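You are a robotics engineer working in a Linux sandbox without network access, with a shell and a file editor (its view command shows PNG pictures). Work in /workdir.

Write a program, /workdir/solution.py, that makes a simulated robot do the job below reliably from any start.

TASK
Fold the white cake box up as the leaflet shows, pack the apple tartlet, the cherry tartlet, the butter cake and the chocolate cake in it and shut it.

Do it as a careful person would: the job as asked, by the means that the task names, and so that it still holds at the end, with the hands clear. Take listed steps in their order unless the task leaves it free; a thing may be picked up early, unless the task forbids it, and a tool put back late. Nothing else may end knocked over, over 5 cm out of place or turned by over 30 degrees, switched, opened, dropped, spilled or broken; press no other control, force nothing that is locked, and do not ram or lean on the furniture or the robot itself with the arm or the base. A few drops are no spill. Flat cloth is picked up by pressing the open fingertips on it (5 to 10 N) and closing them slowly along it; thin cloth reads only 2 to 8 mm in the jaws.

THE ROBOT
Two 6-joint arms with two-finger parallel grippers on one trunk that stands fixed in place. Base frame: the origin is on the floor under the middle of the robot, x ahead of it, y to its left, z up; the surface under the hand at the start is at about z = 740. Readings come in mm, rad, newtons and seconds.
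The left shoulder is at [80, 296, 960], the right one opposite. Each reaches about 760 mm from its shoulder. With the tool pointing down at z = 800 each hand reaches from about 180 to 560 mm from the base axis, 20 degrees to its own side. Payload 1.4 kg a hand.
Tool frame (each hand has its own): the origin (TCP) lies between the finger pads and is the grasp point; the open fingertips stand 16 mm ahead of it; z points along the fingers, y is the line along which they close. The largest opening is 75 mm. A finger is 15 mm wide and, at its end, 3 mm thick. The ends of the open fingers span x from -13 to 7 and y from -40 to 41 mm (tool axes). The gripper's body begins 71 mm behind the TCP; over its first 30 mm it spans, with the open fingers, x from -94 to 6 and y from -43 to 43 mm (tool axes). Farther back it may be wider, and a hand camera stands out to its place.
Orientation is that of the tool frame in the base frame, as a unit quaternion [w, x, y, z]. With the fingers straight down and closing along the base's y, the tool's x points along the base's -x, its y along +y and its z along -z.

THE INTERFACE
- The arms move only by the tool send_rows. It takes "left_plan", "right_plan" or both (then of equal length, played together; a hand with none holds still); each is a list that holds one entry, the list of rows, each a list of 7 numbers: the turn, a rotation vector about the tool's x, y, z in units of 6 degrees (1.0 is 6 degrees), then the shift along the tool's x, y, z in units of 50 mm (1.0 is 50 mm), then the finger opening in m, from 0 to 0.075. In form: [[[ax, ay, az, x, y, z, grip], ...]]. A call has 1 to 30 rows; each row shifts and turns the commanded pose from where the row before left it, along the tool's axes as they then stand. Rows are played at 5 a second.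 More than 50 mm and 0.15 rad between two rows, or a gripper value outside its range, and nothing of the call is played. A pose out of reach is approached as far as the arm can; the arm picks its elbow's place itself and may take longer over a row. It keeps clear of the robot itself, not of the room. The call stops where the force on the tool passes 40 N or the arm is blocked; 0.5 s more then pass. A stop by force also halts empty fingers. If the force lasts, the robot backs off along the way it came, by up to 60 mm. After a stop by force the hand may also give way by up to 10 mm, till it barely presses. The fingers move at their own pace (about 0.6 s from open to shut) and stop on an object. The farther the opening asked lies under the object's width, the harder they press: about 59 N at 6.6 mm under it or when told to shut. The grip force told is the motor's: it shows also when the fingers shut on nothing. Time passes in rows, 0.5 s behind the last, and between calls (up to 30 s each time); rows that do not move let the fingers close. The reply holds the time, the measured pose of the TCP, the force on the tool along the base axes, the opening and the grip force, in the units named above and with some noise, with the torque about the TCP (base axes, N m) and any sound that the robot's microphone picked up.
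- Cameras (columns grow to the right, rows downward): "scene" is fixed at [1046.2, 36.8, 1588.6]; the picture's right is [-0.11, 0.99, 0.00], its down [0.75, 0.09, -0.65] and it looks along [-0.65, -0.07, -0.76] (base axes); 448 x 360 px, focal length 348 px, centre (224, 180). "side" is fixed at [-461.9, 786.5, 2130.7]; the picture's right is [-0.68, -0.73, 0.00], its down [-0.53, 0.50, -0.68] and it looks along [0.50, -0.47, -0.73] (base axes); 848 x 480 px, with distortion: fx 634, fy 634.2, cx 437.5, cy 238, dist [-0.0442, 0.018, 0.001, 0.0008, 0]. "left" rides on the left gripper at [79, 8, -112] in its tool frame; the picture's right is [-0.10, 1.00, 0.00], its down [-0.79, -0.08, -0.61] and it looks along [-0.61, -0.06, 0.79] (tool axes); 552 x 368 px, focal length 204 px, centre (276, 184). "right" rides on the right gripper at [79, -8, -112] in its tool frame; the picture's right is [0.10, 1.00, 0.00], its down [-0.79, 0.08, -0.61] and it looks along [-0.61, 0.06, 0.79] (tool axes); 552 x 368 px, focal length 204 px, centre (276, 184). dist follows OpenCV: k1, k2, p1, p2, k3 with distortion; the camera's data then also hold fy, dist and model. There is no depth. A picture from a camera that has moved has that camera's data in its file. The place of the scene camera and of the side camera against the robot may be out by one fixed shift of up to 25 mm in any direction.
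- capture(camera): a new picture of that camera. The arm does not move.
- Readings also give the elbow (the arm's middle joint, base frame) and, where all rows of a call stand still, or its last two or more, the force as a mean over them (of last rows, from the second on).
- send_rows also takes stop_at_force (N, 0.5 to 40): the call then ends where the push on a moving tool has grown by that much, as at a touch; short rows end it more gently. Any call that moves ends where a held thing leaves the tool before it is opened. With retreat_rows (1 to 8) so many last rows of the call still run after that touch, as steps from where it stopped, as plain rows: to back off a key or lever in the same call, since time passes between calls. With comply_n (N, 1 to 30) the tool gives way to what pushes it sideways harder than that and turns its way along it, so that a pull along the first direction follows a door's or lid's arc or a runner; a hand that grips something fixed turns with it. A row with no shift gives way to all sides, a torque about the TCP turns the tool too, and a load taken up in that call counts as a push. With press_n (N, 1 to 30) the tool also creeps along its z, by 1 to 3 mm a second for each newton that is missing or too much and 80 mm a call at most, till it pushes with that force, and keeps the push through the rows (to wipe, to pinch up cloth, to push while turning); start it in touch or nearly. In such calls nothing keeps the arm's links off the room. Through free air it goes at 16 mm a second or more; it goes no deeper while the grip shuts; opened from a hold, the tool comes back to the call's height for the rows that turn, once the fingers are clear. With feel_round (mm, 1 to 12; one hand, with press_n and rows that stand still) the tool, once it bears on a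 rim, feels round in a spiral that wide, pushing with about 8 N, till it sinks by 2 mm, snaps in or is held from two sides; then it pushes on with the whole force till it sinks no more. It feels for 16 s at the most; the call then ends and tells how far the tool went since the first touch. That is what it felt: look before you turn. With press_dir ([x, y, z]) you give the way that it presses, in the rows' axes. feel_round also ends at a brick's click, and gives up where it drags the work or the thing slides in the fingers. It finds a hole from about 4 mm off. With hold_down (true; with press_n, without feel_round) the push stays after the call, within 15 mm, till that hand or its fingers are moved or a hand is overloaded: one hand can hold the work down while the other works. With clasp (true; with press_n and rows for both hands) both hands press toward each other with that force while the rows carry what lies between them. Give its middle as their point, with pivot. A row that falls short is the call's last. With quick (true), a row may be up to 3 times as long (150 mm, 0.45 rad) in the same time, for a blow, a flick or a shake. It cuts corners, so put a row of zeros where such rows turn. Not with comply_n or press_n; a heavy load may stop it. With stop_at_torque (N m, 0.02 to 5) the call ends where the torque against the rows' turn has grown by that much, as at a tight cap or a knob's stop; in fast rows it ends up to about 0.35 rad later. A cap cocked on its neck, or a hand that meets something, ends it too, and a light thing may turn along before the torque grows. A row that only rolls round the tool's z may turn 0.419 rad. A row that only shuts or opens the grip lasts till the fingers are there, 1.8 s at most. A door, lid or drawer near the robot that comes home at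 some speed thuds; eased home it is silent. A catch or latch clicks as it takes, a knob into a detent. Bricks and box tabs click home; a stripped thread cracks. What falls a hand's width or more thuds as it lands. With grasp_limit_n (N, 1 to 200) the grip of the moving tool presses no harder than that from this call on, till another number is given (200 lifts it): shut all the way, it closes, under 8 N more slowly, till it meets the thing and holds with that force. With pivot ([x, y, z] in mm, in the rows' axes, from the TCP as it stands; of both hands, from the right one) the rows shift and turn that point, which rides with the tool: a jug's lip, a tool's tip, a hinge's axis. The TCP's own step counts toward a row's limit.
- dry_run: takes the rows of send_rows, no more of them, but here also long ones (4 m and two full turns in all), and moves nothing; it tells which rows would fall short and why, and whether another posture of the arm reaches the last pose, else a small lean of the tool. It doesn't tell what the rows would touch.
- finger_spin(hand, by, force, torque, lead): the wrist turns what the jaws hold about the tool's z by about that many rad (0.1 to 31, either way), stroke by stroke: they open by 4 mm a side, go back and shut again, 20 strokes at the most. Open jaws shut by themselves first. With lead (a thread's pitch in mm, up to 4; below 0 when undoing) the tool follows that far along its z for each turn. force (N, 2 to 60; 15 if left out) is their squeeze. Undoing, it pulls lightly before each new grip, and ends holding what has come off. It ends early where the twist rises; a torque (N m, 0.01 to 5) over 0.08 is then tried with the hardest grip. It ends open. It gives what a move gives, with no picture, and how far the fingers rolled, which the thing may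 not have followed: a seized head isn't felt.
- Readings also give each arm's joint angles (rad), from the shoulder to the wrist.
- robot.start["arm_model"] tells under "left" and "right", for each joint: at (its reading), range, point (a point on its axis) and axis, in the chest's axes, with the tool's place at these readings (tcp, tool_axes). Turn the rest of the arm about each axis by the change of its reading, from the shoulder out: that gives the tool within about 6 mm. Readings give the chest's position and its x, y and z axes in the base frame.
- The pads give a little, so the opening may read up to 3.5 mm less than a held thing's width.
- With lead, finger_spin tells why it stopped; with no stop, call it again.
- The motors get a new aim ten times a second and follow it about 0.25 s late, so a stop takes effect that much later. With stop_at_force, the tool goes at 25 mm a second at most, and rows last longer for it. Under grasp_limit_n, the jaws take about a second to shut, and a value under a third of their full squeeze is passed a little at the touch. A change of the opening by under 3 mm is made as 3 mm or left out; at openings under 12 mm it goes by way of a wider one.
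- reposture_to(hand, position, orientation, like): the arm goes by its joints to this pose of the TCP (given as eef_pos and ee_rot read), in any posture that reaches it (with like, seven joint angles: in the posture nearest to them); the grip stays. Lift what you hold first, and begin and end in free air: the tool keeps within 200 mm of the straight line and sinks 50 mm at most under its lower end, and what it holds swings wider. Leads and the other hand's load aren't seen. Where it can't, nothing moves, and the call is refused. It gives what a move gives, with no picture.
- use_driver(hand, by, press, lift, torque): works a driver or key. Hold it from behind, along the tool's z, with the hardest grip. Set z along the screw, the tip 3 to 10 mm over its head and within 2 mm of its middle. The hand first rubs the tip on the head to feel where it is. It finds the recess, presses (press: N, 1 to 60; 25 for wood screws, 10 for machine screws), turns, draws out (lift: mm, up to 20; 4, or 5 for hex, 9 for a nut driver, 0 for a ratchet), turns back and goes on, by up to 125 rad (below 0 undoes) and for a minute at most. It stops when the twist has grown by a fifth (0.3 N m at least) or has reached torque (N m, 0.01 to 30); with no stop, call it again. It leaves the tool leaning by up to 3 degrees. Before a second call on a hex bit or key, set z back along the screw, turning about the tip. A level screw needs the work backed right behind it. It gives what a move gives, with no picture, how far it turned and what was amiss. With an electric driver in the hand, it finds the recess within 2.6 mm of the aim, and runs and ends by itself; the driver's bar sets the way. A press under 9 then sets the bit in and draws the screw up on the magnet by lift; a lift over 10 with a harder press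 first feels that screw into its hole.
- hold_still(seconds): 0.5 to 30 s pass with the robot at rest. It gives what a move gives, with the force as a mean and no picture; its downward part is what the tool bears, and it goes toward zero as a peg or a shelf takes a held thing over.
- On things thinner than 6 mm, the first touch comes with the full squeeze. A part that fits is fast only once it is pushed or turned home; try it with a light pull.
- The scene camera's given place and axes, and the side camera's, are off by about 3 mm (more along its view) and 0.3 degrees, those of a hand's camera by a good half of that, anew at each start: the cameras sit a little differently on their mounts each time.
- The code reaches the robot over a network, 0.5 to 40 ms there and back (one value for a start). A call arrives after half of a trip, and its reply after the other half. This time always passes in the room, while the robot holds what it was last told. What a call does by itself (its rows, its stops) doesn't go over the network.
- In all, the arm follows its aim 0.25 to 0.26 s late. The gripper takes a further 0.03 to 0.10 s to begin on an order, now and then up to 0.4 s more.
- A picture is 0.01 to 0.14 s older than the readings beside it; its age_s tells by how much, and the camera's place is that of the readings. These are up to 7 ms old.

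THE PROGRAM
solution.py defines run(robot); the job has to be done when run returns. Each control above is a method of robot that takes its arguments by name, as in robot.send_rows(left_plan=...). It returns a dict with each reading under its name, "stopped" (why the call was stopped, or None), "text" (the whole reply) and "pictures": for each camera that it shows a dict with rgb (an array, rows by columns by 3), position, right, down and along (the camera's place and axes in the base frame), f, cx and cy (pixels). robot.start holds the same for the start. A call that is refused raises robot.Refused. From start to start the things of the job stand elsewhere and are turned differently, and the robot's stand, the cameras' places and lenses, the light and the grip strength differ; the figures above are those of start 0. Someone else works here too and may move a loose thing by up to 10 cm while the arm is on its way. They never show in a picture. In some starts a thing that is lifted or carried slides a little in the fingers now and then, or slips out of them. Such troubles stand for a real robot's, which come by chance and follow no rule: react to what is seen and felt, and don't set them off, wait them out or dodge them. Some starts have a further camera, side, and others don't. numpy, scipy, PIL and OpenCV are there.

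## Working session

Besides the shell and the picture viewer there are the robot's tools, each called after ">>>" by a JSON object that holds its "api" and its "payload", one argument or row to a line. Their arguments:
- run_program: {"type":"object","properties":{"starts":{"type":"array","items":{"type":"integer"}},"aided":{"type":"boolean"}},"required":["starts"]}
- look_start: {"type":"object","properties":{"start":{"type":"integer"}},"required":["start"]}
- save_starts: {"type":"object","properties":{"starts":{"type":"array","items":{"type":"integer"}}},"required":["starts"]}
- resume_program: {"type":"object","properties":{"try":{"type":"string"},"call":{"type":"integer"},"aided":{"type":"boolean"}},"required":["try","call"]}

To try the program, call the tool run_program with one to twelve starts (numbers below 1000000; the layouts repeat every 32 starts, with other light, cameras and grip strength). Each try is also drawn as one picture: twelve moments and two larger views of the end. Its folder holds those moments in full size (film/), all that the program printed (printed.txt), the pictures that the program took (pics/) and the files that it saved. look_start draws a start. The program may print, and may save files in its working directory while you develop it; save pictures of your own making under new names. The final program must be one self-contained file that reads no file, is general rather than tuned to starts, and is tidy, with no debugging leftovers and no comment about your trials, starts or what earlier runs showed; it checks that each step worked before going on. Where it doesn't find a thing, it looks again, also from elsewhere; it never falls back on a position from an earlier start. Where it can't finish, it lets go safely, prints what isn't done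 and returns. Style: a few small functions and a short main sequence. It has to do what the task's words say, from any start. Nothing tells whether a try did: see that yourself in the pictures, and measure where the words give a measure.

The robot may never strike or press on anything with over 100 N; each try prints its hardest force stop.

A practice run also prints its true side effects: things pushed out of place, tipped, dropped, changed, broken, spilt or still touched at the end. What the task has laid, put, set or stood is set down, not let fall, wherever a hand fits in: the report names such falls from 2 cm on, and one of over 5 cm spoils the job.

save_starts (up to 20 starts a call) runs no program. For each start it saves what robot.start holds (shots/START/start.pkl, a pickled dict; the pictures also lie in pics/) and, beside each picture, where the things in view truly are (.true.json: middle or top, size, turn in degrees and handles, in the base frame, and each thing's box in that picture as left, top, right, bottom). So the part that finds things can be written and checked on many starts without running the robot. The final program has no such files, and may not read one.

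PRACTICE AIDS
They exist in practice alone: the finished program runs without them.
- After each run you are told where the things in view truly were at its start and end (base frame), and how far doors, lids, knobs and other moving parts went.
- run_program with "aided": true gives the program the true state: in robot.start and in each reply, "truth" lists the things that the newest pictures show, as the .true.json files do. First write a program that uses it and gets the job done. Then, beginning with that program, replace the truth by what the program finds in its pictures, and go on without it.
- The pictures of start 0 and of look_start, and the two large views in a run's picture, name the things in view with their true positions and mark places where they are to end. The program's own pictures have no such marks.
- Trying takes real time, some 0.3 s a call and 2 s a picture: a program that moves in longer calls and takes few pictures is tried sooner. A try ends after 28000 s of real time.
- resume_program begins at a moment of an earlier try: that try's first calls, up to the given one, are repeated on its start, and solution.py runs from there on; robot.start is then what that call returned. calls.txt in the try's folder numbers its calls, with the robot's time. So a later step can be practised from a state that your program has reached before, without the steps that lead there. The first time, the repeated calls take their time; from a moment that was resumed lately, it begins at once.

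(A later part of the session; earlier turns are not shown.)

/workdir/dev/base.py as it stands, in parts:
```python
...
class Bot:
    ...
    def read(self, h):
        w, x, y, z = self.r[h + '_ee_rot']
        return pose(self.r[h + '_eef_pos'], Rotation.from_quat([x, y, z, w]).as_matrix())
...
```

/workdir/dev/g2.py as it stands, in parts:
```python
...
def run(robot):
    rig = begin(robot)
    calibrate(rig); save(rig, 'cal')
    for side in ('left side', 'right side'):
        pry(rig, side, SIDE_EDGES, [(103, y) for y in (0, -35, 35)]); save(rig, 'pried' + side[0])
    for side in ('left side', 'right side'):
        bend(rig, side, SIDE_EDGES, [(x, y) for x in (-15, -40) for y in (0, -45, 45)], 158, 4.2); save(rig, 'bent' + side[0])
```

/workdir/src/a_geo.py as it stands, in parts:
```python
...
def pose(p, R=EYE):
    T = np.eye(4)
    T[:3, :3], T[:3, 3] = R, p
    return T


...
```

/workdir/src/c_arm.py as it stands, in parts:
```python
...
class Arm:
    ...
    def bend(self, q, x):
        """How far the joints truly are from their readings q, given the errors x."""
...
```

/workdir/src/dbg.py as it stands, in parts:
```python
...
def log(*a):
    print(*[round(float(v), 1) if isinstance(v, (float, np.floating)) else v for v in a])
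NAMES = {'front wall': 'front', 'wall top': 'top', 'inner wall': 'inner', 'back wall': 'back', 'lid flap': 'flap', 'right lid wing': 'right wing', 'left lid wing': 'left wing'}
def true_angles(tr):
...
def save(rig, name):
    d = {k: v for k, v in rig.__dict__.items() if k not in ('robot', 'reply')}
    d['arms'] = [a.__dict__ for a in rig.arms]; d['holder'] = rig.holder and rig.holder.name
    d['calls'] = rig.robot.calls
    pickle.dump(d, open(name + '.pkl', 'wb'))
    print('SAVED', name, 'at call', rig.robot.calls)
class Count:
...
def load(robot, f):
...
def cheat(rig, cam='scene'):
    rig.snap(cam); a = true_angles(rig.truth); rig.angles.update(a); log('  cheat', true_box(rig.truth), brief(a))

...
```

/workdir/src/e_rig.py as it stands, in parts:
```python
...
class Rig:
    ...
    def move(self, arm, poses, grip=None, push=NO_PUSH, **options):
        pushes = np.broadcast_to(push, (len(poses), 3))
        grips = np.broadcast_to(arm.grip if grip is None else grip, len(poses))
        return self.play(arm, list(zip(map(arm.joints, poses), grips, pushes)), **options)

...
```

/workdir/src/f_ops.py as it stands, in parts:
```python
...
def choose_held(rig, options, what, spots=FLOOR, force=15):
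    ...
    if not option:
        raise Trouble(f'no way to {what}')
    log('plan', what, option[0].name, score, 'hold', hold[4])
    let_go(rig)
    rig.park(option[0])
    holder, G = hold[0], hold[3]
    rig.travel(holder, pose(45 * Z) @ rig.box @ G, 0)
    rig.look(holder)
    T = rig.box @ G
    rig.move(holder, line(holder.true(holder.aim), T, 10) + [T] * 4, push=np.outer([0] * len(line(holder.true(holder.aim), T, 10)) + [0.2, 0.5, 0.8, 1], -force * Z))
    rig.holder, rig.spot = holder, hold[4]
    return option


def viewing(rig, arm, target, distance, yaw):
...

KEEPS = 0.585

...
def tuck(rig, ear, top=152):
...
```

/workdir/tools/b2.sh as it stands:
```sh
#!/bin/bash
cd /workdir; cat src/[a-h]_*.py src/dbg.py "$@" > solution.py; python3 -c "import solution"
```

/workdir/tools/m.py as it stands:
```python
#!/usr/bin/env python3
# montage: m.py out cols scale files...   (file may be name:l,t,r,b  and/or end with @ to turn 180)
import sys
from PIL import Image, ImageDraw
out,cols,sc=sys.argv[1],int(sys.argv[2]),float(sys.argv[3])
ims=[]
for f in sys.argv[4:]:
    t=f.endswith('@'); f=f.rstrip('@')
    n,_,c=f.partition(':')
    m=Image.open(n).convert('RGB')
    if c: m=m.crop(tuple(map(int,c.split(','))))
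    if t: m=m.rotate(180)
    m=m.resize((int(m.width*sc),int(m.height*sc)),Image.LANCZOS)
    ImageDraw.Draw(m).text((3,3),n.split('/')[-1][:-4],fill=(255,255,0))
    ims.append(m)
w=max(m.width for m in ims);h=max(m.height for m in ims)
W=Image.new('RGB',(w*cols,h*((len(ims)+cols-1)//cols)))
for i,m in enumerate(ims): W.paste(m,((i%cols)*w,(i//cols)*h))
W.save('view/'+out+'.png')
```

>>> {"api": "run_program", "payload": {
  "starts": [20,10,17,11],
  "aided": true
}}

```text
start 20: the program ran to its end; ended at 175 s after 87 calls; force stops 0; side effects: cake box is still touched; picture: runs/024_start20/film.png
truly, at the start (base frame, mm): white cake box middle [403.0, 38.0, 741.0], turned -104.0 degrees; apple tartlet middle [360.0, 291.0, 757.0], turned 1.0 degrees; white cake box inside top [405.0, 38.0, 743.0], turned -104.0 degrees; cherry tartlet middle [359.0, 377.0, 757.0], turned 41.0 degrees; butter cake middle [294.0, -331.0, 757.0], turned -6.0 degrees; chocolate cake middle [380.0, -324.0, 757.0], turned 34.0 degrees; white cake box right side middle [377.0, -69.0, 741.0], turned to 0.0 degrees (shut 90.0, open 0.0); white cake box right front ear middle [280.0, -44.0, 741.0], turned to -0.0 degrees (shut 90.0, open 0.0); white cake box left front ear middle [333.0, 169.0, 741.0], turned to -0.0 degrees (shut 90.0, open 0.0); white cake box right back ear middle [471.0, -92.0, 741.0], turned to 0.0 degrees (shut 90.0, open 0.0); white cake box front wall middle [308.0, 62.0, 741.0], turned to -0.0 degrees (shut 90.0, open 0.0); white cake box wall top middle [282.0, 68.0, 741.0], turned to -0.0 degrees (shut 90.0, open 0.0); white cake box inner wall middle [257.0, 75.0, 741.0], turned to 0.0 degrees (shut 90.0, open 0.0);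 white cake box left side middle [430.0, 145.0, 741.0], turned to 0.0 degrees (shut 90.0, open 0.0); white cake box back wall middle [498.0, 15.0, 741.0], turned to -0.0 degrees (shut 90.0, open 0.0); tartlet board middle [359.0, 334.0, 744.0], turned 1.0 degrees
truly, at the end (base frame, mm): white cake box middle [401.0, 39.0, 741.0], turned -104.0 degrees; apple tartlet middle [360.0, 291.0, 757.0], turned 1.0 degrees; white cake box inside top [403.0, 38.0, 743.0], turned -104.0 degrees; cherry tartlet middle [359.0, 377.0, 757.0], turned 41.0 degrees; butter cake middle [294.0, -331.0, 757.0], turned -6.0 degrees; chocolate cake middle [380.0, -324.0, 757.0], turned 34.0 degrees; white cake box front wall middle [306.0, 62.0, 742.0], turned to 0.0 degrees (shut 90.0, open 0.0); white cake box wall top middle [280.0, 68.0, 742.0], turned to -0.0 degrees (shut 90.0, open 0.0); white cake box right side middle [380.0, -46.0, 765.0], turned to 88.2 degrees (shut 90.0, open 0.0); white cake box left side middle [423.0, 125.0, 765.0], turned to 83.5 degrees (shut 90.0, open 0.0); white cake box left front ear middle [326.0, 150.0, 765.0], turned to -2.6 degrees (shut 90.0, open 0.0); white cake box inner wall middle [255.0, 75.0, 742.0], turned to -0.0 degrees (shut 90.0, open 0.0); white cake box right front ear middle [283.0, -32.0, 765.0], turned to -20.0 degrees (shut 90.0, open 0.0); white cake box right back ear middle [471.0, -78.0, 765.0], turned to -20.0 degrees (shut 90.0, open 0.0); white cake box back wall middle [496.0, 15.0, 742.0], turned to 0.0 degrees (shut 90.0, open 0.0); white cake box left back ear middle [517.0, 103.0, 765.0], turned to -2.6 degrees (shut 90.0, open 0.0)
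truly, parts that move: white cake box right side turns from 90 (shut) to 0 (open) degrees: 0 at the start, 0 to 149.4 on the way, 88.2 at the end; white cake box right front ear turns from 90 (shut) to 0 (open) degrees: -0 at the start, -39 to 1.3 on the way, -20 at the end; white cake box left front ear turns from 90 (shut) to 0 (open) degrees: -0 at the start, -14.5 to -0 on the way, -2.6 at the end; white cake box right back ear turns from 90 (shut) to 0 (open) degrees: 0 at the start, -38.9 to 1 on the way, -20 at the end; white cake box front wall turns from 90 (shut) to 0 (open) degrees: -0 at the start, -0 to 3.6 on the way, 0 at the end; white cake box wall top turns from 90 (shut) to 0 (open) degrees: -0 at the start, -0 to -0 on the way, -0 at the end; white cake box inner wall turns from 90 (shut) to 0 (open) degrees: 0 at the start, 0 to 0 on the way, -0 at the end; white cake box left side turns from 90 (shut) to 0 (open) degrees: 0 at the start, 0 to 141.4 on the way, 83.5 at the end
131 266 [ 1.7 -0.2 -1.  -0.1  0.3 -0.5] 
 38 edge off [ 2.8 -2.5  2.4] [ 0.  -1.1  0.3] F [-7.4 -1.7  4.6] w 45.3 3.0 | [ 403.   39.  741. -104.    0.] ls=11.7 lbe=0.8 rbe=1.0 rfe=1.3 fro=0.9
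 40 top off [ 3.6 -1.8 -7.2] [-0.4 -0.7  0. ] F [-4.3 -3.3  0.2] w 44.9 1.6 | [ 399.   24.  790. -104.   34.] rs=34.2 ls=40.9 rbe=1.0 rfe=1.3 lbe=0.8 fro=3.6 bac=10.1
  look44 125 129 275 [ 1.3 -1.7 -1.6  0.  -0.1 -0.1] right side:8.7/10.1
 45 pried off [-0.1 -4.  -1. ] [-0.5 -0.2 -0.1] F [ 0.1  0.2 -0.3] w 44.7 0.2 | [ 402.   39.  742. -104.    0.] rs=10.1 ls=19.4 rbe=1.0 lbe=0.7 rfe=1.2 fro=0.8
SAVED priedr at call 45
plan bend the left side left 19.0 hold (40, 0)
  look48 149 184 286 [-1.3 -0.   4.  -0.4 -0.6 -0.3] 
  look51 86 95 281 [ 1.   3.8  2.9  0.4  0.1 -0.2] 
 53 edge off [ 7.7 -0.7  2.4] [-0.2 -1.  -0. ] F [-5.3  2.2  3.6] w 44.9 1.1 | [ 402.   39.  741. -104.    0.] ls=21.4 rs=10.1 lbe=0.7 fro=0.8 rfe=1.2 rbe=1.0
  at 58.0 lag -0.8 force 3.7
  at 86.0 lag 0.9 force 4.3
  at 118.0 lag 0.4 force 4.5
  at 138.0 lag 0.0 force 4.5
  at 158.0 lag 3.3 force 6.5
  at 158.0 lag 2.7 force 8.1
  at 158.0 lag 2.3 force 9.5
 61 bent off [-11.   -2.1   1.1] [-0.3  2.4  0.7] F [-5.8 -0.4 12.2] w 44.7 0.5 | [ 402.   39.  741. -104.    0.] ls=139.9 rs=10.1 lfe=-10.8 lbe=-10.8 rfe=1.1 rbe=1.0
  look64 112 113 340 [-2.3 -1.1  1.6  0.1  0.2  0.2] left side:93.0/83.6
 65 set off [-0.4 -0.1  0.3] [-0.1  0.4  0. ] F [ 0.4  0.4 -1. ] w 44.7 0.0 | [ 402.   38.  741. -104.    0.] rs=10.2 ls=83.6 rfe=1.1 rbe=1.0 lfe=-2.6 lbe=-2.6
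SAVED bentl at call 65
plan bend the right side right 19.0 hold (-15, -45)
  look70 138 141 279 [ 0.7 -1.8  2.  -0.3  0.3 -0.1] 
  look73 117 125 279 [-0.   0.4  0.7 -0.2  0.1  0.3] 
 75 edge off [-0.6  0.8 -0.2] [ 0.6 -0.2 -0.3] F [ 6.4 -0.7  2.4] w 45.1 2.4 | [ 401.   38.  741. -104.    0.] rs=10.0 ls=83.5 lfe=-2.6 rbe=1.0 rfe=1.1 lbe=-2.6
  at 58.0 lag 0.0 force 4.2
  at 86.0 lag -0.9 force 3.7
  at 118.0 lag -0.9 force 3.2
  at 138.0 lag 1.1 force 3.9
  at 158.0 lag 4.9 force 6.8
  at 158.0 lag 3.9 force 9.1
  at 158.0 lag 3.2 force 11.1
 83 bent off [2.3 1.1 5.8] [-0.1 -0.5 -0.4] F [ 4.9 -1.  12.8] w 44.4 0.2 | [ 401.   38.  741. -104.    0.] rs=145.3 ls=83.5 lfe=-2.6 rbe=-23.9 rfe=-23.9 lbe=-2.6
  look86 90 98 314 [ 3.3 -2.6  0.7 -0.3 -0.2  0.2] right side:92.6/88.2
 87 set off [-0.  -2.3 -0.3] [-0.1 -0.1  0.2] F [-0.1 -1.3 -1.3] w 44.7 0.1 | [ 401.   39.  741. -104.    0.] rs=88.2 ls=83.5 lfe=-2.6 rfe=-20.0 rbe=-20.0 lbe=-2.6
SAVED bentr at call 87

start 10: the program ran to its end; ended at 184 s after 88 calls; force stops 1, the hardest at 40 N; side effects: cake box is still touched; picture: runs/024_start10/film.png
truly, at the start (base frame, mm): white cake box middle [391.0, 61.0, 741.0], turned -112.0 degrees; apple tartlet middle [317.0, 340.0, 757.0], turned -79.0 degrees; white cake box inside top [392.0, 60.0, 743.0], turned -112.0 degrees; cherry tartlet middle [401.0, 357.0, 757.0], turned -39.0 degrees; butter cake middle [327.0, -239.0, 757.0], turned -57.0 degrees; chocolate cake middle [385.0, -303.0, 757.0], turned -17.0 degrees; white cake box left front ear middle [340.0, 201.0, 741.0], turned to -0.0 degrees (shut 90.0, open 0.0); white cake box left side middle [433.0, 163.0, 741.0], turned to 0.0 degrees (shut 90.0, open 0.0); white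 cake box front wall middle [300.0, 98.0, 741.0], turned to -0.0 degrees (shut 90.0, open 0.0); tartlet board middle [359.0, 348.0, 744.0], turned -79.0 degrees; white cake box wall top middle [276.0, 108.0, 741.0], turned to -0.0 degrees (shut 90.0, open 0.0); white cake box inner wall middle [251.0, 118.0, 741.0], turned to 0.0 degrees (shut 90.0, open 0.0); white cake box left back ear middle [523.0, 125.0, 741.0], turned to 0.0 degrees (shut 90.0, open 0.0); white cake box right front ear middle [257.0, -3.0, 741.0], turned to -0.0 degrees (shut 90.0, open 0.0); white cake box right side middle [349.0, -41.0, 741.0], turned to 0.0 degrees (shut 90.0, open 0.0); white cake box back wall middle [481.0, 24.0, 741.0], turned to -0.0 degrees (shut 90.0, open 0.0)
truly, at the end (base frame, mm): white cake box middle [377.0, 24.0, 741.0], turned -109.0 degrees; apple tartlet middle [317.0, 340.0, 757.0], turned -79.0 degrees; white cake box inside top [378.0, 23.0, 743.0], turned -109.0 degrees; cherry tartlet middle [401.0, 357.0, 757.0], turned -39.0 degrees; butter cake middle [327.0, -239.0, 757.0], turned -57.0 degrees; chocolate cake middle [385.0, -303.0, 757.0], turned -17.0 degrees; white cake box left side middle [413.0, 128.0, 745.0], turned to 8.2 degrees (shut 90.0, open 0.0); white cake box left back ear middle [505.0, 95.0, 745.0], turned to 0.4 degrees (shut 90.0, open 0.0); white cake box left front ear middle [319.0, 161.0, 745.0], turned to 0.0 degrees (shut 90.0, open 0.0); white cake box right side middle [340.0, -80.0, 742.0], turned to -0.0 degrees (shut 90.0, open 0.0); white cake box back wall middle [469.0, -9.0, 741.0], turned to 0.0 degrees (shut 90.0, open 0.0); white cake box front wall middle [285.0, 56.0, 742.0], turned to 0.0 degrees (shut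 90.0, open 0.0); white cake box right front ear middle [246.0, -47.0, 742.0], turned to 0.2 degrees (shut 90.0, open 0.0); white cake box wall top middle [259.0, 65.0, 742.0], turned to -0.0 degrees (shut 90.0, open 0.0); white cake box right back ear middle [432.0, -112.0, 742.0], turned to 0.8 degrees (shut 90.0, open 0.0); white cake box inner wall middle [234.0, 74.0, 742.0], turned to -0.0 degrees (shut 90.0, open 0.0)
truly, parts that move: white cake box left front ear turns from 90 (shut) to 0 (open) degrees: -0 at the start, -0 to 0.1 on the way, 0 at the end; white cake box left side turns from 90 (shut) to 0 (open) degrees: 0 at the start, 0 to 8.2 on the way, 8.2 at the end; white cake box front wall turns from 90 (shut) to 0 (open) degrees: -0 at the start, -0 to 0.2 on the way, 0 at the end; white cake box wall top turns from 90 (shut) to 0 (open) degrees: -0 at the start, -0 to -0 on the way, -0 at the end; white cake box inner wall turns from 90 (shut) to 0 (open) degrees: 0 at the start, 0 to 0 on the way, -0 at the end; white cake box left back ear turns from 90 (shut) to 0 (open) degrees: 0 at the start, 0 to 0.4 on the way, 0.4 at the end; white cake box right front ear turns from 90 (shut) to 0 (open) degrees: -0 at the start, -0 to 0.2 on the way, 0.2 at the end; white cake box right side turns from 90 (shut) to 0 (open) degrees: 0 at the start, 0 to 0.5 on the way, -0 at the end
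7 -2.8  0.2] [-0.4  0.   0.3] F [-0.9  0.5 -0.1] w 44.9 0.1 | [ 391.   61.  742. -112.    0.] ls=5.5
SAVED priedl at call 31
plan pry up the right side left 20.0 hold (103, 0)
  look34 126 127 276 [ 0.   0.7 -0.3  0.  -0.   0.3] 
STOP right stopped in row 7 (right hand): the force on the tool passed its limit at 40 N (the readings are from after the stop); the commanded pose is now the measured one []
  look37 133 135 271 [ 1.6 -0.2 -0.7  0.1  0.3 -0.5] 
 39 edge off [28.7  1.1  4.1] [-0.3 -5.2 -0.5] F [-0.5 -1.3  0.5] w 45.2 0.2 | [ 382.   33.  742. -111.    0.] ls=6.0 rbe=0.8
 41 top off [ 28.7  -1.4 -10.6] [-1.4 -5.6 -0.6] F [-0.  -2.  -1.6] w 45.2 0.0 | [ 378.   25.  742. -110.    0.] rbe=0.8 ls=6.2
  look45 61 95 273 [ 1.4 -3.9 -1.9 -0.1  1.5 -1.1] right side:11.6/-0.0
 46 pried off [1.6 2.5 0. ] [ 0.  -0.6 -0.3] F [ 0.1 -1.6  0.6] w 45.2 0.0 | [ 378.   25.  742. -110.    0.] ls=6.2 rbe=0.8
SAVED priedr at call 46
plan bend the left side left 19.0 hold (40, 0)
  look49 54 112 286 [12.5 -0.5  1.7 -0.2  0.5  1. ] 
  look52 42 70 284 [ 1.8 -0.3 -0.3 -0.   0.6  0. ] 
 54 edge off [28.9 -2.2  6.3] [-1.  -4.8 -0.9] F [ 0.2 -1.6  1. ] w 45.2 0.0 | [ 378.   25.  741. -110.    0.] ls=6.2 rbe=0.8
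  at 58.0 lag -4.7 force 1.4
  at 86.0 lag -2.1 force 0.1
  at 118.0 lag -0.7 force -0.3
  at 138.0 lag 0.5 force -0.0
  at 158.0 lag 0.6 force 0.4
  at 158.0 lag -0.4 force 0.1
  at 158.0 lag -0.3 force -0.1
 62 bent off [ 1.  -2.  -0.6] [-0.2 -0.5 -0.5] F [-0.9  0.9  0.7] w 45.2 0.0 | [ 378.   25.  741. -110.    0.] ls=8.2 rbe=0.8
  look65 49 61 334 [ 9.9 -0.4 -4.7  0.2  0.1  0.9] left side:92.9/8.2
 66 set off [2.4 0.3 0.3] [ 0.1 -0.2 -0.3] F [-0.3  0.3 -0.7] w 45.2 0.1 | [ 378.   25.  741. -110.    0.] ls=8.2 rbe=0.8
SAVED bentl at call 66
plan bend the right side right 19.0 hold (-40, 0)
  look71 65 123 325 [ 8.3 -4.2 -6.2 -0.6  1.1 -0.1] 
  look74 none
 76 edge off [-27.7  12.2  13.9] [ 2.6  5.7 -0.2] F [ 1.4 -0.1  1.8] w 44.5 0.0 | [ 377.   24.  741. -109.    0.] ls=8.2 rbe=0.8
  at 58.0 lag -4.1 force 1.7
  at 86.0 lag -2.0 force 0.6
  at 118.0 lag -0.5 force 0.2
  at 138.0 lag -0.1 force 0.2
  at 158.0 lag 0.4 force 0.4
  at 158.0 lag 0.1 force 0.4
  at 158.0 lag 0.1 force 0.5
 84 bent off [ 0.8  0.1 -0.1] [ 0.3 -0.2 -0.2] F [ 0.9 -0.3 -0.2] w 44.5 0.1 | [ 377.   24.  741. -109.    0.] ls=8.2 rbe=0.8
  look87 none
 88 set off [ 0.4 -2.2 -2.3] [ 0.  -0.5  0.3] F [-1.3  1.1 -1.3] w 44.5 0.0 | [ 377.   24.  741. -109.    0.] ls=8.2 rbe=0.8
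SAVED bentr at call 88

start 17: the program ran to its end; ended at 190 s after 90 calls; force stops 0; side effects: cake box is still touched; picture: runs/024_start17/film.png
truly, at the start (base frame, mm): white cake box middle [395.0, 28.0, 741.0], turned -55.0 degrees; apple tartlet middle [317.0, 274.0, 757.0], turned 40.0 degrees; white cake box inside top [396.0, 29.0, 743.0], turned -55.0 degrees; cherry tartlet middle [262.0, 341.0, 757.0], turned 80.0 degrees; butter cake middle [434.0, -327.0, 757.0], turned 122.0 degrees; chocolate cake middle [377.0, -262.0, 757.0], turned 162.0 degrees; white cake box right front ear middle [375.0, -119.0, 741.0], turned to -0.0 degrees (shut 90.0, open 0.0); cake board middle [405.0, -295.0, 744.0], turned 42.0 degrees; white cake box right side middle [457.0, -62.0, 741.0], turned to 0.0 degrees (shut 90.0, open 0.0); white cake box wall top middle [292.0, -42.0, 741.0], turned to -0.0 degrees (shut 90.0, open 0.0); white cake box inner wall middle [270.0, -57.0, 741.0], turned to 0.0 degrees (shut 90.0, open 0.0); white cake box left side middle [332.0, 119.0, 741.0], turned to 0.0 degrees (shut 90.0, open 0.0); white cake box front wall middle [314.0, -27.0, 741.0], turned to -0.0 degrees (shut 90.0, open 0.0); white cake box left front ear middle [250.0, 62.0, 741.0], turned to -0.0 degrees (shut 90.0, open 0.0); white cake box left back ear middle [412.0, 174.0, 741.0], turned to 0.0 degrees (shut 90.0, open 0.0); tartlet board middle [289.0, 308.0, 744.0], turned 40.0 degrees
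truly, at the end (base frame, mm): white cake box middle [393.0, 25.0, 741.0], turned -56.0 degrees; apple tartlet middle [317.0, 274.0, 757.0], turned 40.0 degrees; white cake box inside top [394.0, 26.0, 743.0], turned -56.0 degrees; cherry tartlet middle [262.0, 341.0, 757.0], turned 80.0 degrees; butter cake middle [434.0, -327.0, 757.0], turned 122.0 degrees; chocolate cake middle [377.0, -262.0, 757.0], turned 162.0 degrees; white cake box left side middle [342.0, 100.0, 765.0], turned to 80.5 degrees (shut 90.0, open 0.0); white cake box right side middle [442.0, -48.0, 765.0], turned to 85.8 degrees (shut 90.0, open 0.0); white cake box left front ear middle [255.0, 58.0, 762.0], turned to -28.7 degrees (shut 90.0, open 0.0); white cake box left back ear middle [413.0, 163.0, 763.0], turned to -28.8 degrees (shut 90.0, open 0.0); white cake box front wall middle [312.0, -29.0, 742.0], turned to 0.0 degrees (shut 90.0, open 0.0); white cake box back wall middle [474.0, 80.0, 742.0], turned to 0.0 degrees (shut 90.0, open 0.0); white cake box right back ear middle [525.0, 2.0, 765.0], turned to -11.0 degrees (shut 90.0, open 0.0); white cake box right front ear middle [363.0, -108.0, 765.0], turned to -11.0 degrees (shut 90.0, open 0.0); white cake box wall top middle [289.0, -44.0, 742.0], turned to -0.0 degrees (shut 90.0, open 0.0); white cake box inner wall middle [267.0, -59.0, 742.0], turned to -0.0 degrees (shut 90.0, open 0.0)
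truly, parts that move: white cake box right front ear turns from 90 (shut) to 0 (open) degrees: -0 at the start, -26 to 1.2 on the way, -11 at the end; white cake box right side turns from 90 (shut) to 0 (open) degrees: 0 at the start, 0 to 145.5 on the way, 85.8 at the end; white cake box wall top turns from 90 (shut) to 0 (open) degrees: -0 at the start, -0 to -0 on the way, -0 at the end; white cake box inner wall turns from 90 (shut) to 0 (open) degrees: 0 at the start, 0 to 0 on the way, -0 at the end; white cake box left side turns from 90 (shut) to 0 (open) degrees: 0 at the start, 0 to 153.9 on the way, 80.5 at the end; white cake box front wall turns from 90 (shut) to 0 (open) degrees: -0 at the start, -0 to 3.6 on the way, 0 at the end; white cake box left front ear turns from 90 (shut) to 0 (open) degrees: -0 at the start, -56.1 to 0.1 on the way, -28.7 at the end; white cake box left back ear turns from 90 (shut) to 0 (open) degrees: 0 at the start, -56 to 0.6 on the way, -28.8 at the end
0)
  look34 155 162 165 [-1.1  1.3  1.9 -0.1 -0.1  0.3] 
  look37 122 125 161 [-1.5  0.9 -2.5  0.3  0.3 -0.1] 
 39 edge off [ 3.1 -3.   0.2] [-0.7 -0.8 -0. ] F [-6.2 -0.3  5.1] w 45.6 2.8 | [394.  28. 741. -56.   0.] ls=11.0 rfe=1.2 rbe=1.1 fro=0.8
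 41 top off [ 4.3 -3.2 -8.7] [-0.8 -0.9 -0.6] F [-5.4  0.  -0.9] w 45.1 1.4 | [403.  14. 792. -56.  36.] rs=35.7 ls=36.0 rfe=1.2 rbe=1.1 fro=3.6 bac=10.7
  look45 130 132 162 [-2.1 -0.8 -1.  -0.   0.2 -0.2] right side:10.4/11.5
 46 pried off [-1.4 -1.   0.1] [-0.2  0.2 -0.2] F [ 1.1  0.5 -1. ] w 44.9 0.1 | [392.  27. 742. -56.   0.] rs=11.5 ls=16.9 rbe=1.1 rfe=0.8 fro=0.8
SAVED priedr at call 46
plan bend the left side left 19.0 hold (15, 45)
  look49 181 185 236 [-2.1 -2.6 -1.4 -0.2 -0.3 -0.6] 
  look52 120 126 180 [-2.2 -0.3 -0.9  0.4  0.4 -0.3] 
 54 edge off [-12.7  -3.4  -0.8] [-0.2  2.2  0.5] F [-12.6  -3.4  17.3] w 45.4 2.4 | [392.  27. 741. -56.   0.] ls=16.9 rs=11.5 rbe=1.1 fro=0.8 rfe=0.8
  at 58.0 lag -0.6 force 3.8
  at 86.0 lag -0.3 force 3.7
  at 118.0 lag -0.7 force 3.2
  at 138.0 lag -0.1 force 3.2
  at 158.0 lag 6.0 force 6.8
  at 158.0 lag 4.3 force 9.4
  at 158.0 lag 2.7 force 11.0
 62 bent off [ 0.9 -0.3  4.1] [ 0.5 -0.1  0.1] F [-6.7 -1.  14.9] w 44.7 0.0 | [394.  25. 741. -56.   0.] ls=148.1 rs=11.5 lfe=-31.5 lbe=-31.5 rbe=1.1
  look65 152 168 218 [ 1.  -0.2  0.1 -0.4 -0.4  0.3] left side:96.7/80.5
 66 set off [-1.  -0.7 -1.7] [ 0.  -0.1 -0.5] F [-0.2 -0.6 -1.1] w 44.9 0.1 | [394.  25. 741. -56.   0.] ls=80.5 rs=11.5 rbe=1.1 lfe=-28.7 lbe=-28.8 rfe=0.7
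SAVED bentl at call 66
plan bend the right side right 19.0 hold (-40, 0)
  look72 163 172 269 [-0.1 -1.5  1.4 -0.1 -0.  -0.2] 
  look76 106 118 268 [-1.4  2.8  3.1 -0.1  0.2  0.1] 
 78 edge off [-2.1 -3.9  0.8] [-1.   0.1 -0.2] F [ 4.8 -1.2  1.3] w 44.9 2.1 | [393.  25. 741. -56.   0.] rs=12.2 ls=80.5 rfe=0.7 rbe=1.1 lfe=-28.7 lbe=-28.8
  at 58.0 lag 0.1 force 4.2
  at 86.0 lag -0.9 force 3.7
  at 118.0 lag -0.4 force 3.5
  at 138.0 lag 0.4 force 3.7
  at 158.0 lag 3.1 force 5.6
  at 158.0 lag 2.3 force 7.0
  at 158.0 lag 1.9 force 8.1
 86 bent off [ 4.  -2.5  4.6] [-0.5 -0.9 -0.5] F [ 3.5  0.5 12.3] w 44.3 0.0 | [393.  25. 741. -56.   0.] ls=80.5 rs=142.8 rfe=-17.5 rbe=-17.5 lfe=-28.7 lbe=-28.8
  look89 102 111 318 [ 3.8  0.3  2.6  0.2  0.2 -0.2] right side:93.0/85.8
 90 set off [-0.8 -0.1  2.5] [0.2 0.1 0. ] F [0.2 1.7 0.7] w 44.5 0.1 | [393.  25. 741. -56.   0.] ls=80.5 rs=85.8 lfe=-28.7 lbe=-28.8 rbe=-11.0 rfe=-11.0
SAVED bentr at call 90

start 11: the program ran to its end; ended at 181 s after 87 calls; force stops 0; side effects: cake box is still touched; picture: runs/024_start11/film.png
truly, at the start (base frame, mm): white cake box middle [449.0, 70.0, 741.0], turned -97.0 degrees; apple tartlet middle [460.0, 279.0, 757.0], turned -61.0 degrees; white cake box inside top [451.0, 69.0, 743.0], turned -97.0 degrees; cherry tartlet middle [536.0, 320.0, 757.0], turned -21.0 degrees; butter cake middle [456.0, -280.0, 757.0], turned 106.0 degrees; chocolate cake middle [418.0, -203.0, 757.0], turned 146.0 degrees; white cake box left front ear middle [362.0, 190.0, 741.0], turned to -0.0 degrees (shut 90.0, open 0.0); white cake box front wall middle [352.0, 81.0, 741.0], turned to -0.0 degrees (shut 90.0, open 0.0); white cake box wall top middle [325.0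, 84.0, 741.0], turned to -0.0 degrees (shut 90.0, open 0.0); white cake box left side middle [462.0, 179.0, 741.0], turned to 0.0 degrees (shut 90.0, open 0.0); white cake box inner wall middle [299.0, 87.0, 741.0], turned to 0.0 degrees (shut 90.0, open 0.0); white cake box right front ear middle [337.0, -28.0, 741.0], turned to -0.0 degrees (shut 90.0, open 0.0); white cake box right side middle [436.0, -40.0, 741.0], turned to 0.0 degrees (shut 90.0, open 0.0); tartlet board middle [498.0, 300.0, 744.0], turned -61.0 degrees; cake board middle [437.0, -242.0, 744.0], turned 26.0 degrees; white cake box left back ear middle [558.0, 168.0, 741.0], turned to 0.0 degrees (shut 90.0, open 0.0)
truly, at the end (base frame, mm): white cake box middle [442.0, 62.0, 741.0], turned -98.0 degrees; apple tartlet middle [460.0, 279.0, 757.0], turned -61.0 degrees; white cake box inside top [443.0, 62.0, 743.0], turned -98.0 degrees; cherry tartlet middle [536.0, 320.0, 757.0], turned -21.0 degrees; butter cake middle [456.0, -280.0, 757.0], turned 106.0 degrees; chocolate cake middle [418.0, -203.0, 757.0], turned 146.0 degrees; white cake box left front ear middle [355.0, 165.0, 765.0], turned to -1.2 degrees (shut 90.0, open 0.0); white cake box left side middle [454.0, 151.0, 765.0], turned to 83.1 degrees (shut 90.0, open 0.0); white cake box front wall middle [345.0, 76.0, 742.0], turned to 0.0 degrees (shut 90.0, open 0.0); white cake box right side middle [430.0, -25.0, 765.0], turned to 85.0 degrees (shut 90.0, open 0.0); white cake box wall top middle [318.0, 79.0, 742.0], turned to -0.0 degrees (shut 90.0, open 0.0); white cake box inner wall middle [292.0, 83.0, 742.0], turned to -0.0 degrees (shut 90.0, open 0.0); white cake box right front ear middle [331.0, -16.0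, 765.0], turned to -8.4 degrees (shut 90.0, open 0.0); white cake box right back ear middle [525.0, -42.0, 765.0], turned to -8.5 degrees (shut 90.0, open 0.0); white cake box left back ear middle [550.0, 138.0, 765.0], turned to -1.2 degrees (shut 90.0, open 0.0); white cake box back wall middle [539.0, 49.0, 742.0], turned to 0.0 degrees (shut 90.0, open 0.0)
truly, parts that move: white cake box left front ear turns from 90 (shut) to 0 (open) degrees: -0 at the start, -13.1 to 0.1 on the way, -1.2 at the end; white cake box front wall turns from 90 (shut) to 0 (open) degrees: -0 at the start, -0 to 3.2 on the way, 0 at the end; white cake box wall top turns from 90 (shut) to 0 (open) degrees: -0 at the start, -0 to -0 on the way, -0 at the end; white cake box left side turns from 90 (shut) to 0 (open) degrees: 0 at the start, 0 to 140.7 on the way, 83.1 at the end; white cake box inner wall turns from 90 (shut) to 0 (open) degrees: 0 at the start, 0 to 0 on the way, -0 at the end; white cake box right front ear turns from 90 (shut) to 0 (open) degrees: -0 at the start, -21.2 to 0.8 on the way, -8.4 at the end; white cake box right side turns from 90 (shut) to 0 (open) degrees: 0 at the start, 0 to 143.8 on the way, 85 at the end; white cake box left back ear turns from 90 (shut) to 0 (open) degrees: 0 at the start, -13 to 0.7 on the way, -1.2 at the end
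he right side left 14.4 hold (103, 0)
  look33 151 153 240 [ 0.2  3.1  1.  -0.1 -0.   0. ] 
  look36 154 163 250 [ 3.   0.5  1.  -0.1 -0.3 -0.4] 
 38 edge off [ 3.1 -4.  -2.6] [-0.6 -0.6  0.4] F [-6.8 -2.8  2.1] w 45.9 2.7 | [448.  70. 741. -97.   0.] ls=8.8 lbe=0.7 rfe=0.8
 40 top off [ 4.  -2.6 -7.5] [-0.7 -0.7  0.1] F [-4.9 -0.8  0.1] w 45.6 2.4 | [446.  53. 793. -96.  36.] rs=36.1 ls=32.4 lbe=0.7 rfe=0.8 fro=3.2 bac=10.8 lw=1.3
  look44 157 180 252 [ 4.   1.9  2.6  0.1 -0.1 -0. ] right side:9.7/11.1
 45 pried off [0.1 0.3 0.3] [0.  0.1 0.2] F [-0.2  1.7  0.2] w 45.4 0.0 | [444.  67. 742. -97.   0.] rs=11.1 ls=13.7 lbe=0.7 rfe=0.8 fro=0.9
SAVED priedr at call 45
plan bend the left side left 12.3 hold (15, -45)
  look48 192 202 306 [-2.8 -0.5  2.6  0.1 -0.1 -0.5] 
  look51 172 180 216 [ 3.   0.5 -1.8 -0.2 -0.   0. ] 
 53 edge off [ 3.3 -5.3 -1.6] [-0.9 -0.3 -0.1] F [-6.2  1.2  3. ] w 45.9 2.1 | [444.  66. 741. -97.   0.] ls=14.1 fro=0.9 lbe=0.7 rfe=0.8 rs=11.1
  at 58.0 lag -0.6 force 3.9
  at 86.0 lag 0.6 force 4.2
  at 118.0 lag -0.0 force 4.2
  at 138.0 lag -0.1 force 4.1
  at 158.0 lag 2.1 force 5.4
  at 158.0 lag 1.6 force 6.3
  at 158.0 lag 1.3 force 7.1
 61 bent off [-6.5 -3.7  2.4] [-0.9  1.3  0.6] F [-3.6 -3.6 11.1] w 45.4 0.1 | [444.  64. 741. -98.   0.] ls=139.8 lbe=-10.1 rfe=0.8 rs=11.1 lfe=-10.1
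  look64 153 158 234 [-3.3 -4.2 -2.2 -0.3  1.2 -0.5] left side:90.3/83.2
 65 set off [-1.3 -2.8 -1.9] [-0.4  0.2  0.1] F [ 0.3 -0.1 -0.9] w 45.4 0.1 | [444.  64. 741. -98.   0.] ls=83.2 lbe=-1.2 rfe=0.8 rs=11.1 lfe=-1.2
SAVED bentl at call 65
plan bend the right side right 20.0 hold (-40, -45)
  look70 192 209 282 [ 1.8  2.1  4.9 -0.6  0.5 -0. ] 
  look73 135 142 274 [ 0.8  0.2  1.5 -0.3 -0.2  0.4] 
 75 edge off [-1.1 -0.4  1.1] [ 0.  -0.1 -0.3] F [ 6.5 -2.2  1.3] w 45.1 2.0 | [442.  62. 741. -98.   0.] rs=12.8 lfe=-1.2 ls=83.1 rfe=0.8 lbe=-1.2
  at 58.0 lag -0.3 force 4.0
  at 86.0 lag 0.1 force 4.1
  at 118.0 lag 0.4 force 4.3
  at 138.0 lag 0.7 force 4.7
  at 158.0 lag 2.7 force 6.3
  at 158.0 lag 2.3 force 7.7
  at 158.0 lag 1.8 force 8.8
 83 bent off [ 7.6 -1.2  2.9] [-0.5 -1.9 -0.5] F [ 4.9 -0.1 11.5] w 44.6 0.0 | [442.  62. 741. -98.   0.] rs=142.2 lfe=-1.2 ls=83.1 rbe=-16.2 rfe=-16.2 lbe=-1.2
  look86 109 121 321 [ 3.5 -2.5  1.2 -0.1 -0.3  0.1] right side:92.0/85.0
 87 set off [ 1.4 -2.7 -4.2] [-0.4 -0.6  0.2] F [-0.5 -0.2 -1.6] w 44.8 0.1 | [442.  62. 741. -98.   0.] lfe=-1.2 ls=83.1 rs=85.0 rfe=-8.4 rbe=-8.5 lbe=-1.2
SAVED bentr at call 87
```

```bash
cd /workdir; ls runs | tail -4
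```

```text
024_start10
024_start11
024_start17
024_start20
```

```bash
cd /workdir
head -14 runs/024_start10/printed.txt | cut -c1-190; for s in 20 17 11; do grep -E "top off|pried off" runs/024_start$s/printed.txt | head -2 | cut -c1-190; done
python3 - <<'E'
s=open('/workdir/src/dbg.py').read()
s=s.replace("""for v in a])
NAMES""","""for v in a], file=open('log.txt', 'a'))
NAMES""")
s=s.replace("print('SAVED', name, 'at call', rig.robot.calls)","log('SAVED', name, 'at call', rig.robot.calls)")
open('/workdir/src/dbg.py','w').write(s)
E
ls runs/024_start20/pics | tail -4; python3 tools/m.py a 2 1.2 runs/024_start20/pics/$(ls runs/024_start20/pics | grep png | tail -2 | head -1) runs/024_start17/pics/$(ls runs/024_start17/pics | grep png | tail -2 | head -1)
```

```text
  look3 243 247 292 [-7.1  0.4 -2.4  1.2 -1.1 -1.3] 
  look5 151 162 188 [ 0.6  1.6 -2.4  0.6  0.3  0.1] 
  look7 136 137 285 [-1.5 -0.3 -1.8  0.2  0.1 -0.5] 
  look12 228 240 301 [ 1.1  2.5 -2.8 -0.8 -1.3  3.4] 
  look14 201 212 281 [-1.6 -4.1 -2.8 -0.4  0.2  0.7] 
  look16 182 189 274 [-3.2 -3.8  0.4 -0.2  0.4 -0.2] 
SAVED cal at call 16
plan pry up the left side right 20.0 hold (-103, 0)
  look19 130 131 280 [ 1.  -1.3 -1.3  0.3 -0.   0. ] 
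  look22 145 152 270 [ 0.3  2.   1.9 -0.  -0.1  0.1] 
 24 edge off [-2.8  1.8  1.1] [ 0.4  0.8 -0.1] F [5.4 0.9 2.4] w 45.6 2.4 | [ 391.   61.  742. -112.    0.] 
 26 top off [-30.2   6.1  -0.6] [ 2.   6.3 -0.6] F [ 2.6 -1.5  0.2] w 44.9 0.1 | [ 391.   61.  744. -112.    2.] ls=1.9 lw=1.2
  look30 174 176 278 [ 0.8 -1.1  0.8  0.2  0.1  0. ] left side:5.4/5.5
 31 pried off [ 0.7 -2.8  0.2] [-0.4  0.   0.3] F [-0.9  0.5 -0.1] w 44.9 0.1 | [ 391.   61.  742. -112.    0.] ls=5.5
 25 top off [ 1.  -1.  -6.2] [-0.4 -0.5 -0.4] F [ 6.8 -2.6  0.8] w 45.5 2.1 | [ 408.   57.  796. -104.   39.] ls=38.6 rs=7.3 fro=3.4 bac=11.7
 30 pried off [ 1.6 -1.7  0.6] [-0.2 -0.1  0. ] F [-1.6  0.7 -0.1] w 45.1 0.0 | [ 403.   39.  742. -104.    0.] ls=12.1 rs=1.1 lbe=0.8 fro=0.9
 26 top off [-0.8 -1.8 -3.1] [-0.3  0.3 -0.1] F [ 6.  -1.5  1.2] w 45.4 2.1 | [383.  44. 796. -56.  39.] ls=38.5 rs=6.8 fro=3.0 bac=11.7
 31 pried off [ 0.5 -0.   1.3] [ 0.1 -0.1  0.3] F [-0.1 -2.3  0.3] w 44.9 0.1 | [394.  28. 742. -56.   0.] ls=11.9 rs=1.2 fro=0.8
 25 top off [ 1.6  0.3 -5.7] [-0.  -0.3 -0.2] F [ 7.7 -1.6  1.6] w 45.6 2.5 | [451.  87. 794. -97.  37.] ls=36.7 rs=6.9 fro=3.1 bac=11.0
 30 pried off [ 0.5 -2.4 -0.3] [-0.5  0.1  0.1] F [-1.4  2.  -0.5] w 45.1 0.0 | [448.  70. 742. -97.   0.] ls=8.8 rs=0.8 lbe=0.7
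108_right.json
108_right.png
109_right.json
109_right.png
```

View /workdir/view/a.png

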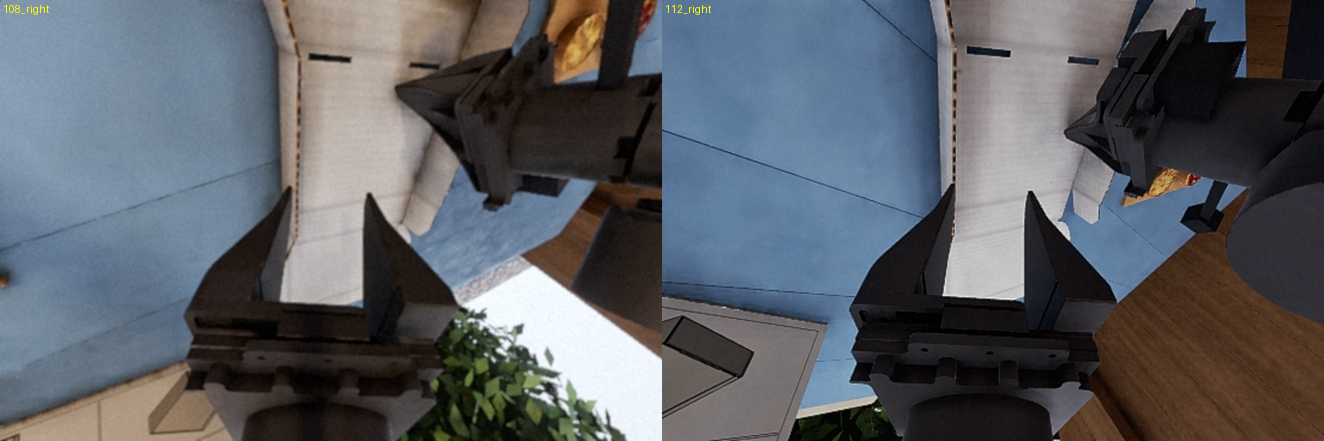

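```bash
cd /workdir && python3 - <<'E'
s=open('/workdir/src/f_ops.py').read()
old=s[s.index("    T = rig.box @ G\n    rig.move(holder"):s.index("    rig.holder, rig.spot = holder")]
new='''    T = rig.box @ G
    down = [pose(up * Z) @ T for up in (35, 25, 16, 9, 4, 1)]
    for part in (1, 0.75, 0.55):
        if rig.move(holder, down + [T] * 7, push=np.outer([0] * 7 + [0.1, 0.25, 0.45, 0.65, 0.85, 1], -part * force * Z)):
            break
'''
s=s.replace(old,new)
s=s.replace("KEEPS = 0.585","KEEPS = 0.59")
open('/workdir/src/f_ops.py','w').write(s)
E
cat > dev/g3.py <<'E'
def run(robot):
    rig = load(robot, '024_start20/bentr')
    cheat(rig)
    for ear in ('right front ear', 'right back ear', 'left front ear', 'left back ear'):
        tuck(rig, ear); cheat(rig); save(rig, ear.replace(' ', '_'))
E
tools/b2.sh dev/g3.py
```

```text
(no output)
```

>>> {"api": "resume_program", "payload": {
  "try": "024_start20",
  "call": 87,
  "aided": true
}}

```text
start 20: the program ran to its end; ended at 292 s after 69 calls; force stops 0; side effects: cake box is still touched; picture: runs/025_start20/film.png
truly, at the start (base frame, mm): white cake box middle [403.0, 38.0, 741.0], turned -104.0 degrees; apple tartlet middle [360.0, 291.0, 757.0], turned 1.0 degrees; white cake box inside top [405.0, 38.0, 743.0], turned -104.0 degrees; cherry tartlet middle [359.0, 377.0, 757.0], turned 41.0 degrees; butter cake middle [294.0, -331.0, 757.0], turned -6.0 degrees; chocolate cake middle [380.0, -324.0, 757.0], turned 34.0 degrees; white cake box right side middle [377.0, -69.0, 741.0], turned to 0.0 degrees (shut 90.0, open 0.0); white cake box right front ear middle [280.0, -44.0, 741.0], turned to -0.0 degrees (shut 90.0, open 0.0); white cake box left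 front ear middle [333.0, 169.0, 741.0], turned to -0.0 degrees (shut 90.0, open 0.0); white cake box right back ear middle [471.0, -92.0, 741.0], turned to 0.0 degrees (shut 90.0, open 0.0); white cake box front wall middle [308.0, 62.0, 741.0], turned to -0.0 degrees (shut 90.0, open 0.0); white cake box wall top middle [282.0, 68.0, 741.0], turned to -0.0 degrees (shut 90.0, open 0.0); white cake box inner wall middle [257.0, 75.0, 741.0], turned to 0.0 degrees (shut 90.0, open 0.0); white cake box left side middle [430.0, 145.0, 741.0], turned to 0.0 degrees (shut 90.0, open 0.0); white cake box back wall middle [498.0, 15.0, 741.0], turned to -0.0 degrees (shut 90.0, open 0.0); tartlet board middle [359.0, 334.0, 744.0], turned 1.0 degrees
truly, at the end (base frame, mm): white cake box middle [401.0, 37.0, 741.0], turned -105.0 degrees; apple tartlet middle [360.0, 291.0, 757.0], turned 1.0 degrees; white cake box inside top [403.0, 36.0, 743.0], turned -105.0 degrees; cherry tartlet middle [359.0, 377.0, 757.0], turned 41.0 degrees; butter cake middle [294.0, -331.0, 757.0], turned -6.0 degrees; chocolate cake middle [380.0, -324.0, 757.0], turned 34.0 degrees; white cake box right side middle [378.0, -48.0, 765.0], turned to 86.6 degrees (shut 90.0, open 0.0); white cake box left back ear middle [518.0, 96.0, 765.0], turned to 2.5 degrees (shut 90.0, open 0.0); white cake box right front ear middle [282.0, -21.0, 765.0], turned to 2.4 degrees (shut 90.0, open 0.0); white cake box front wall middle [307.0, 62.0, 742.0], turned to 0.1 degrees (shut 90.0, open 0.0); white cake box left side middle [424.0, 123.0, 765.0], turned to 83.7 degrees (shut 90.0, open 0.0); white cake box wall top middle [281.0, 69.0, 742.0], turned to -0.4 degrees (shut 90.0, open 0.0);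 white cake box right back ear middle [467.0, -50.0, 766.0], turned to 53.3 degrees (shut 90.0, open 0.0); white cake box back wall middle [495.0, 11.0, 741.0], turned to 0.0 degrees (shut 90.0, open 0.0); white cake box inner wall middle [255.0, 76.0, 742.0], turned to 0.6 degrees (shut 90.0, open 0.0); white cake box left lid wing middle [614.0, 82.0, 742.0], turned to 1.3 degrees (shut 90.0, open 0.0)
truly, parts that move: white cake box right side turns from 90 (shut) to 0 (open) degrees: 0 at the start, 0 to 149.4 on the way, 86.6 at the end; white cake box right front ear turns from 90 (shut) to 0 (open) degrees: -0 at the start, -39 to 19.1 on the way, 2.4 at the end; white cake box left front ear turns from 90 (shut) to 0 (open) degrees: -0 at the start, -14.5 to 13.2 on the way, 0.9 at the end; white cake box right back ear turns from 90 (shut) to 0 (open) degrees: 0 at the start, -38.9 to 91.7 on the way, 53.3 at the end; white cake box front wall turns from 90 (shut) to 0 (open) degrees: -0 at the start, -1.7 to 3.6 on the way, 0.1 at the end; white cake box wall top turns from 90 (shut) to 0 (open) degrees: -0 at the start, -0.4 to 0.5 on the way, -0.4 at the end; white cake box inner wall turns from 90 (shut) to 0 (open) degrees: 0 at the start, 0 to 0.8 on the way, 0.6 at the end; white cake box left side turns from 90 (shut) to 0 (open) degrees: 0 at the start, 0 to 141.4 on the way, 83.7 at the end
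```

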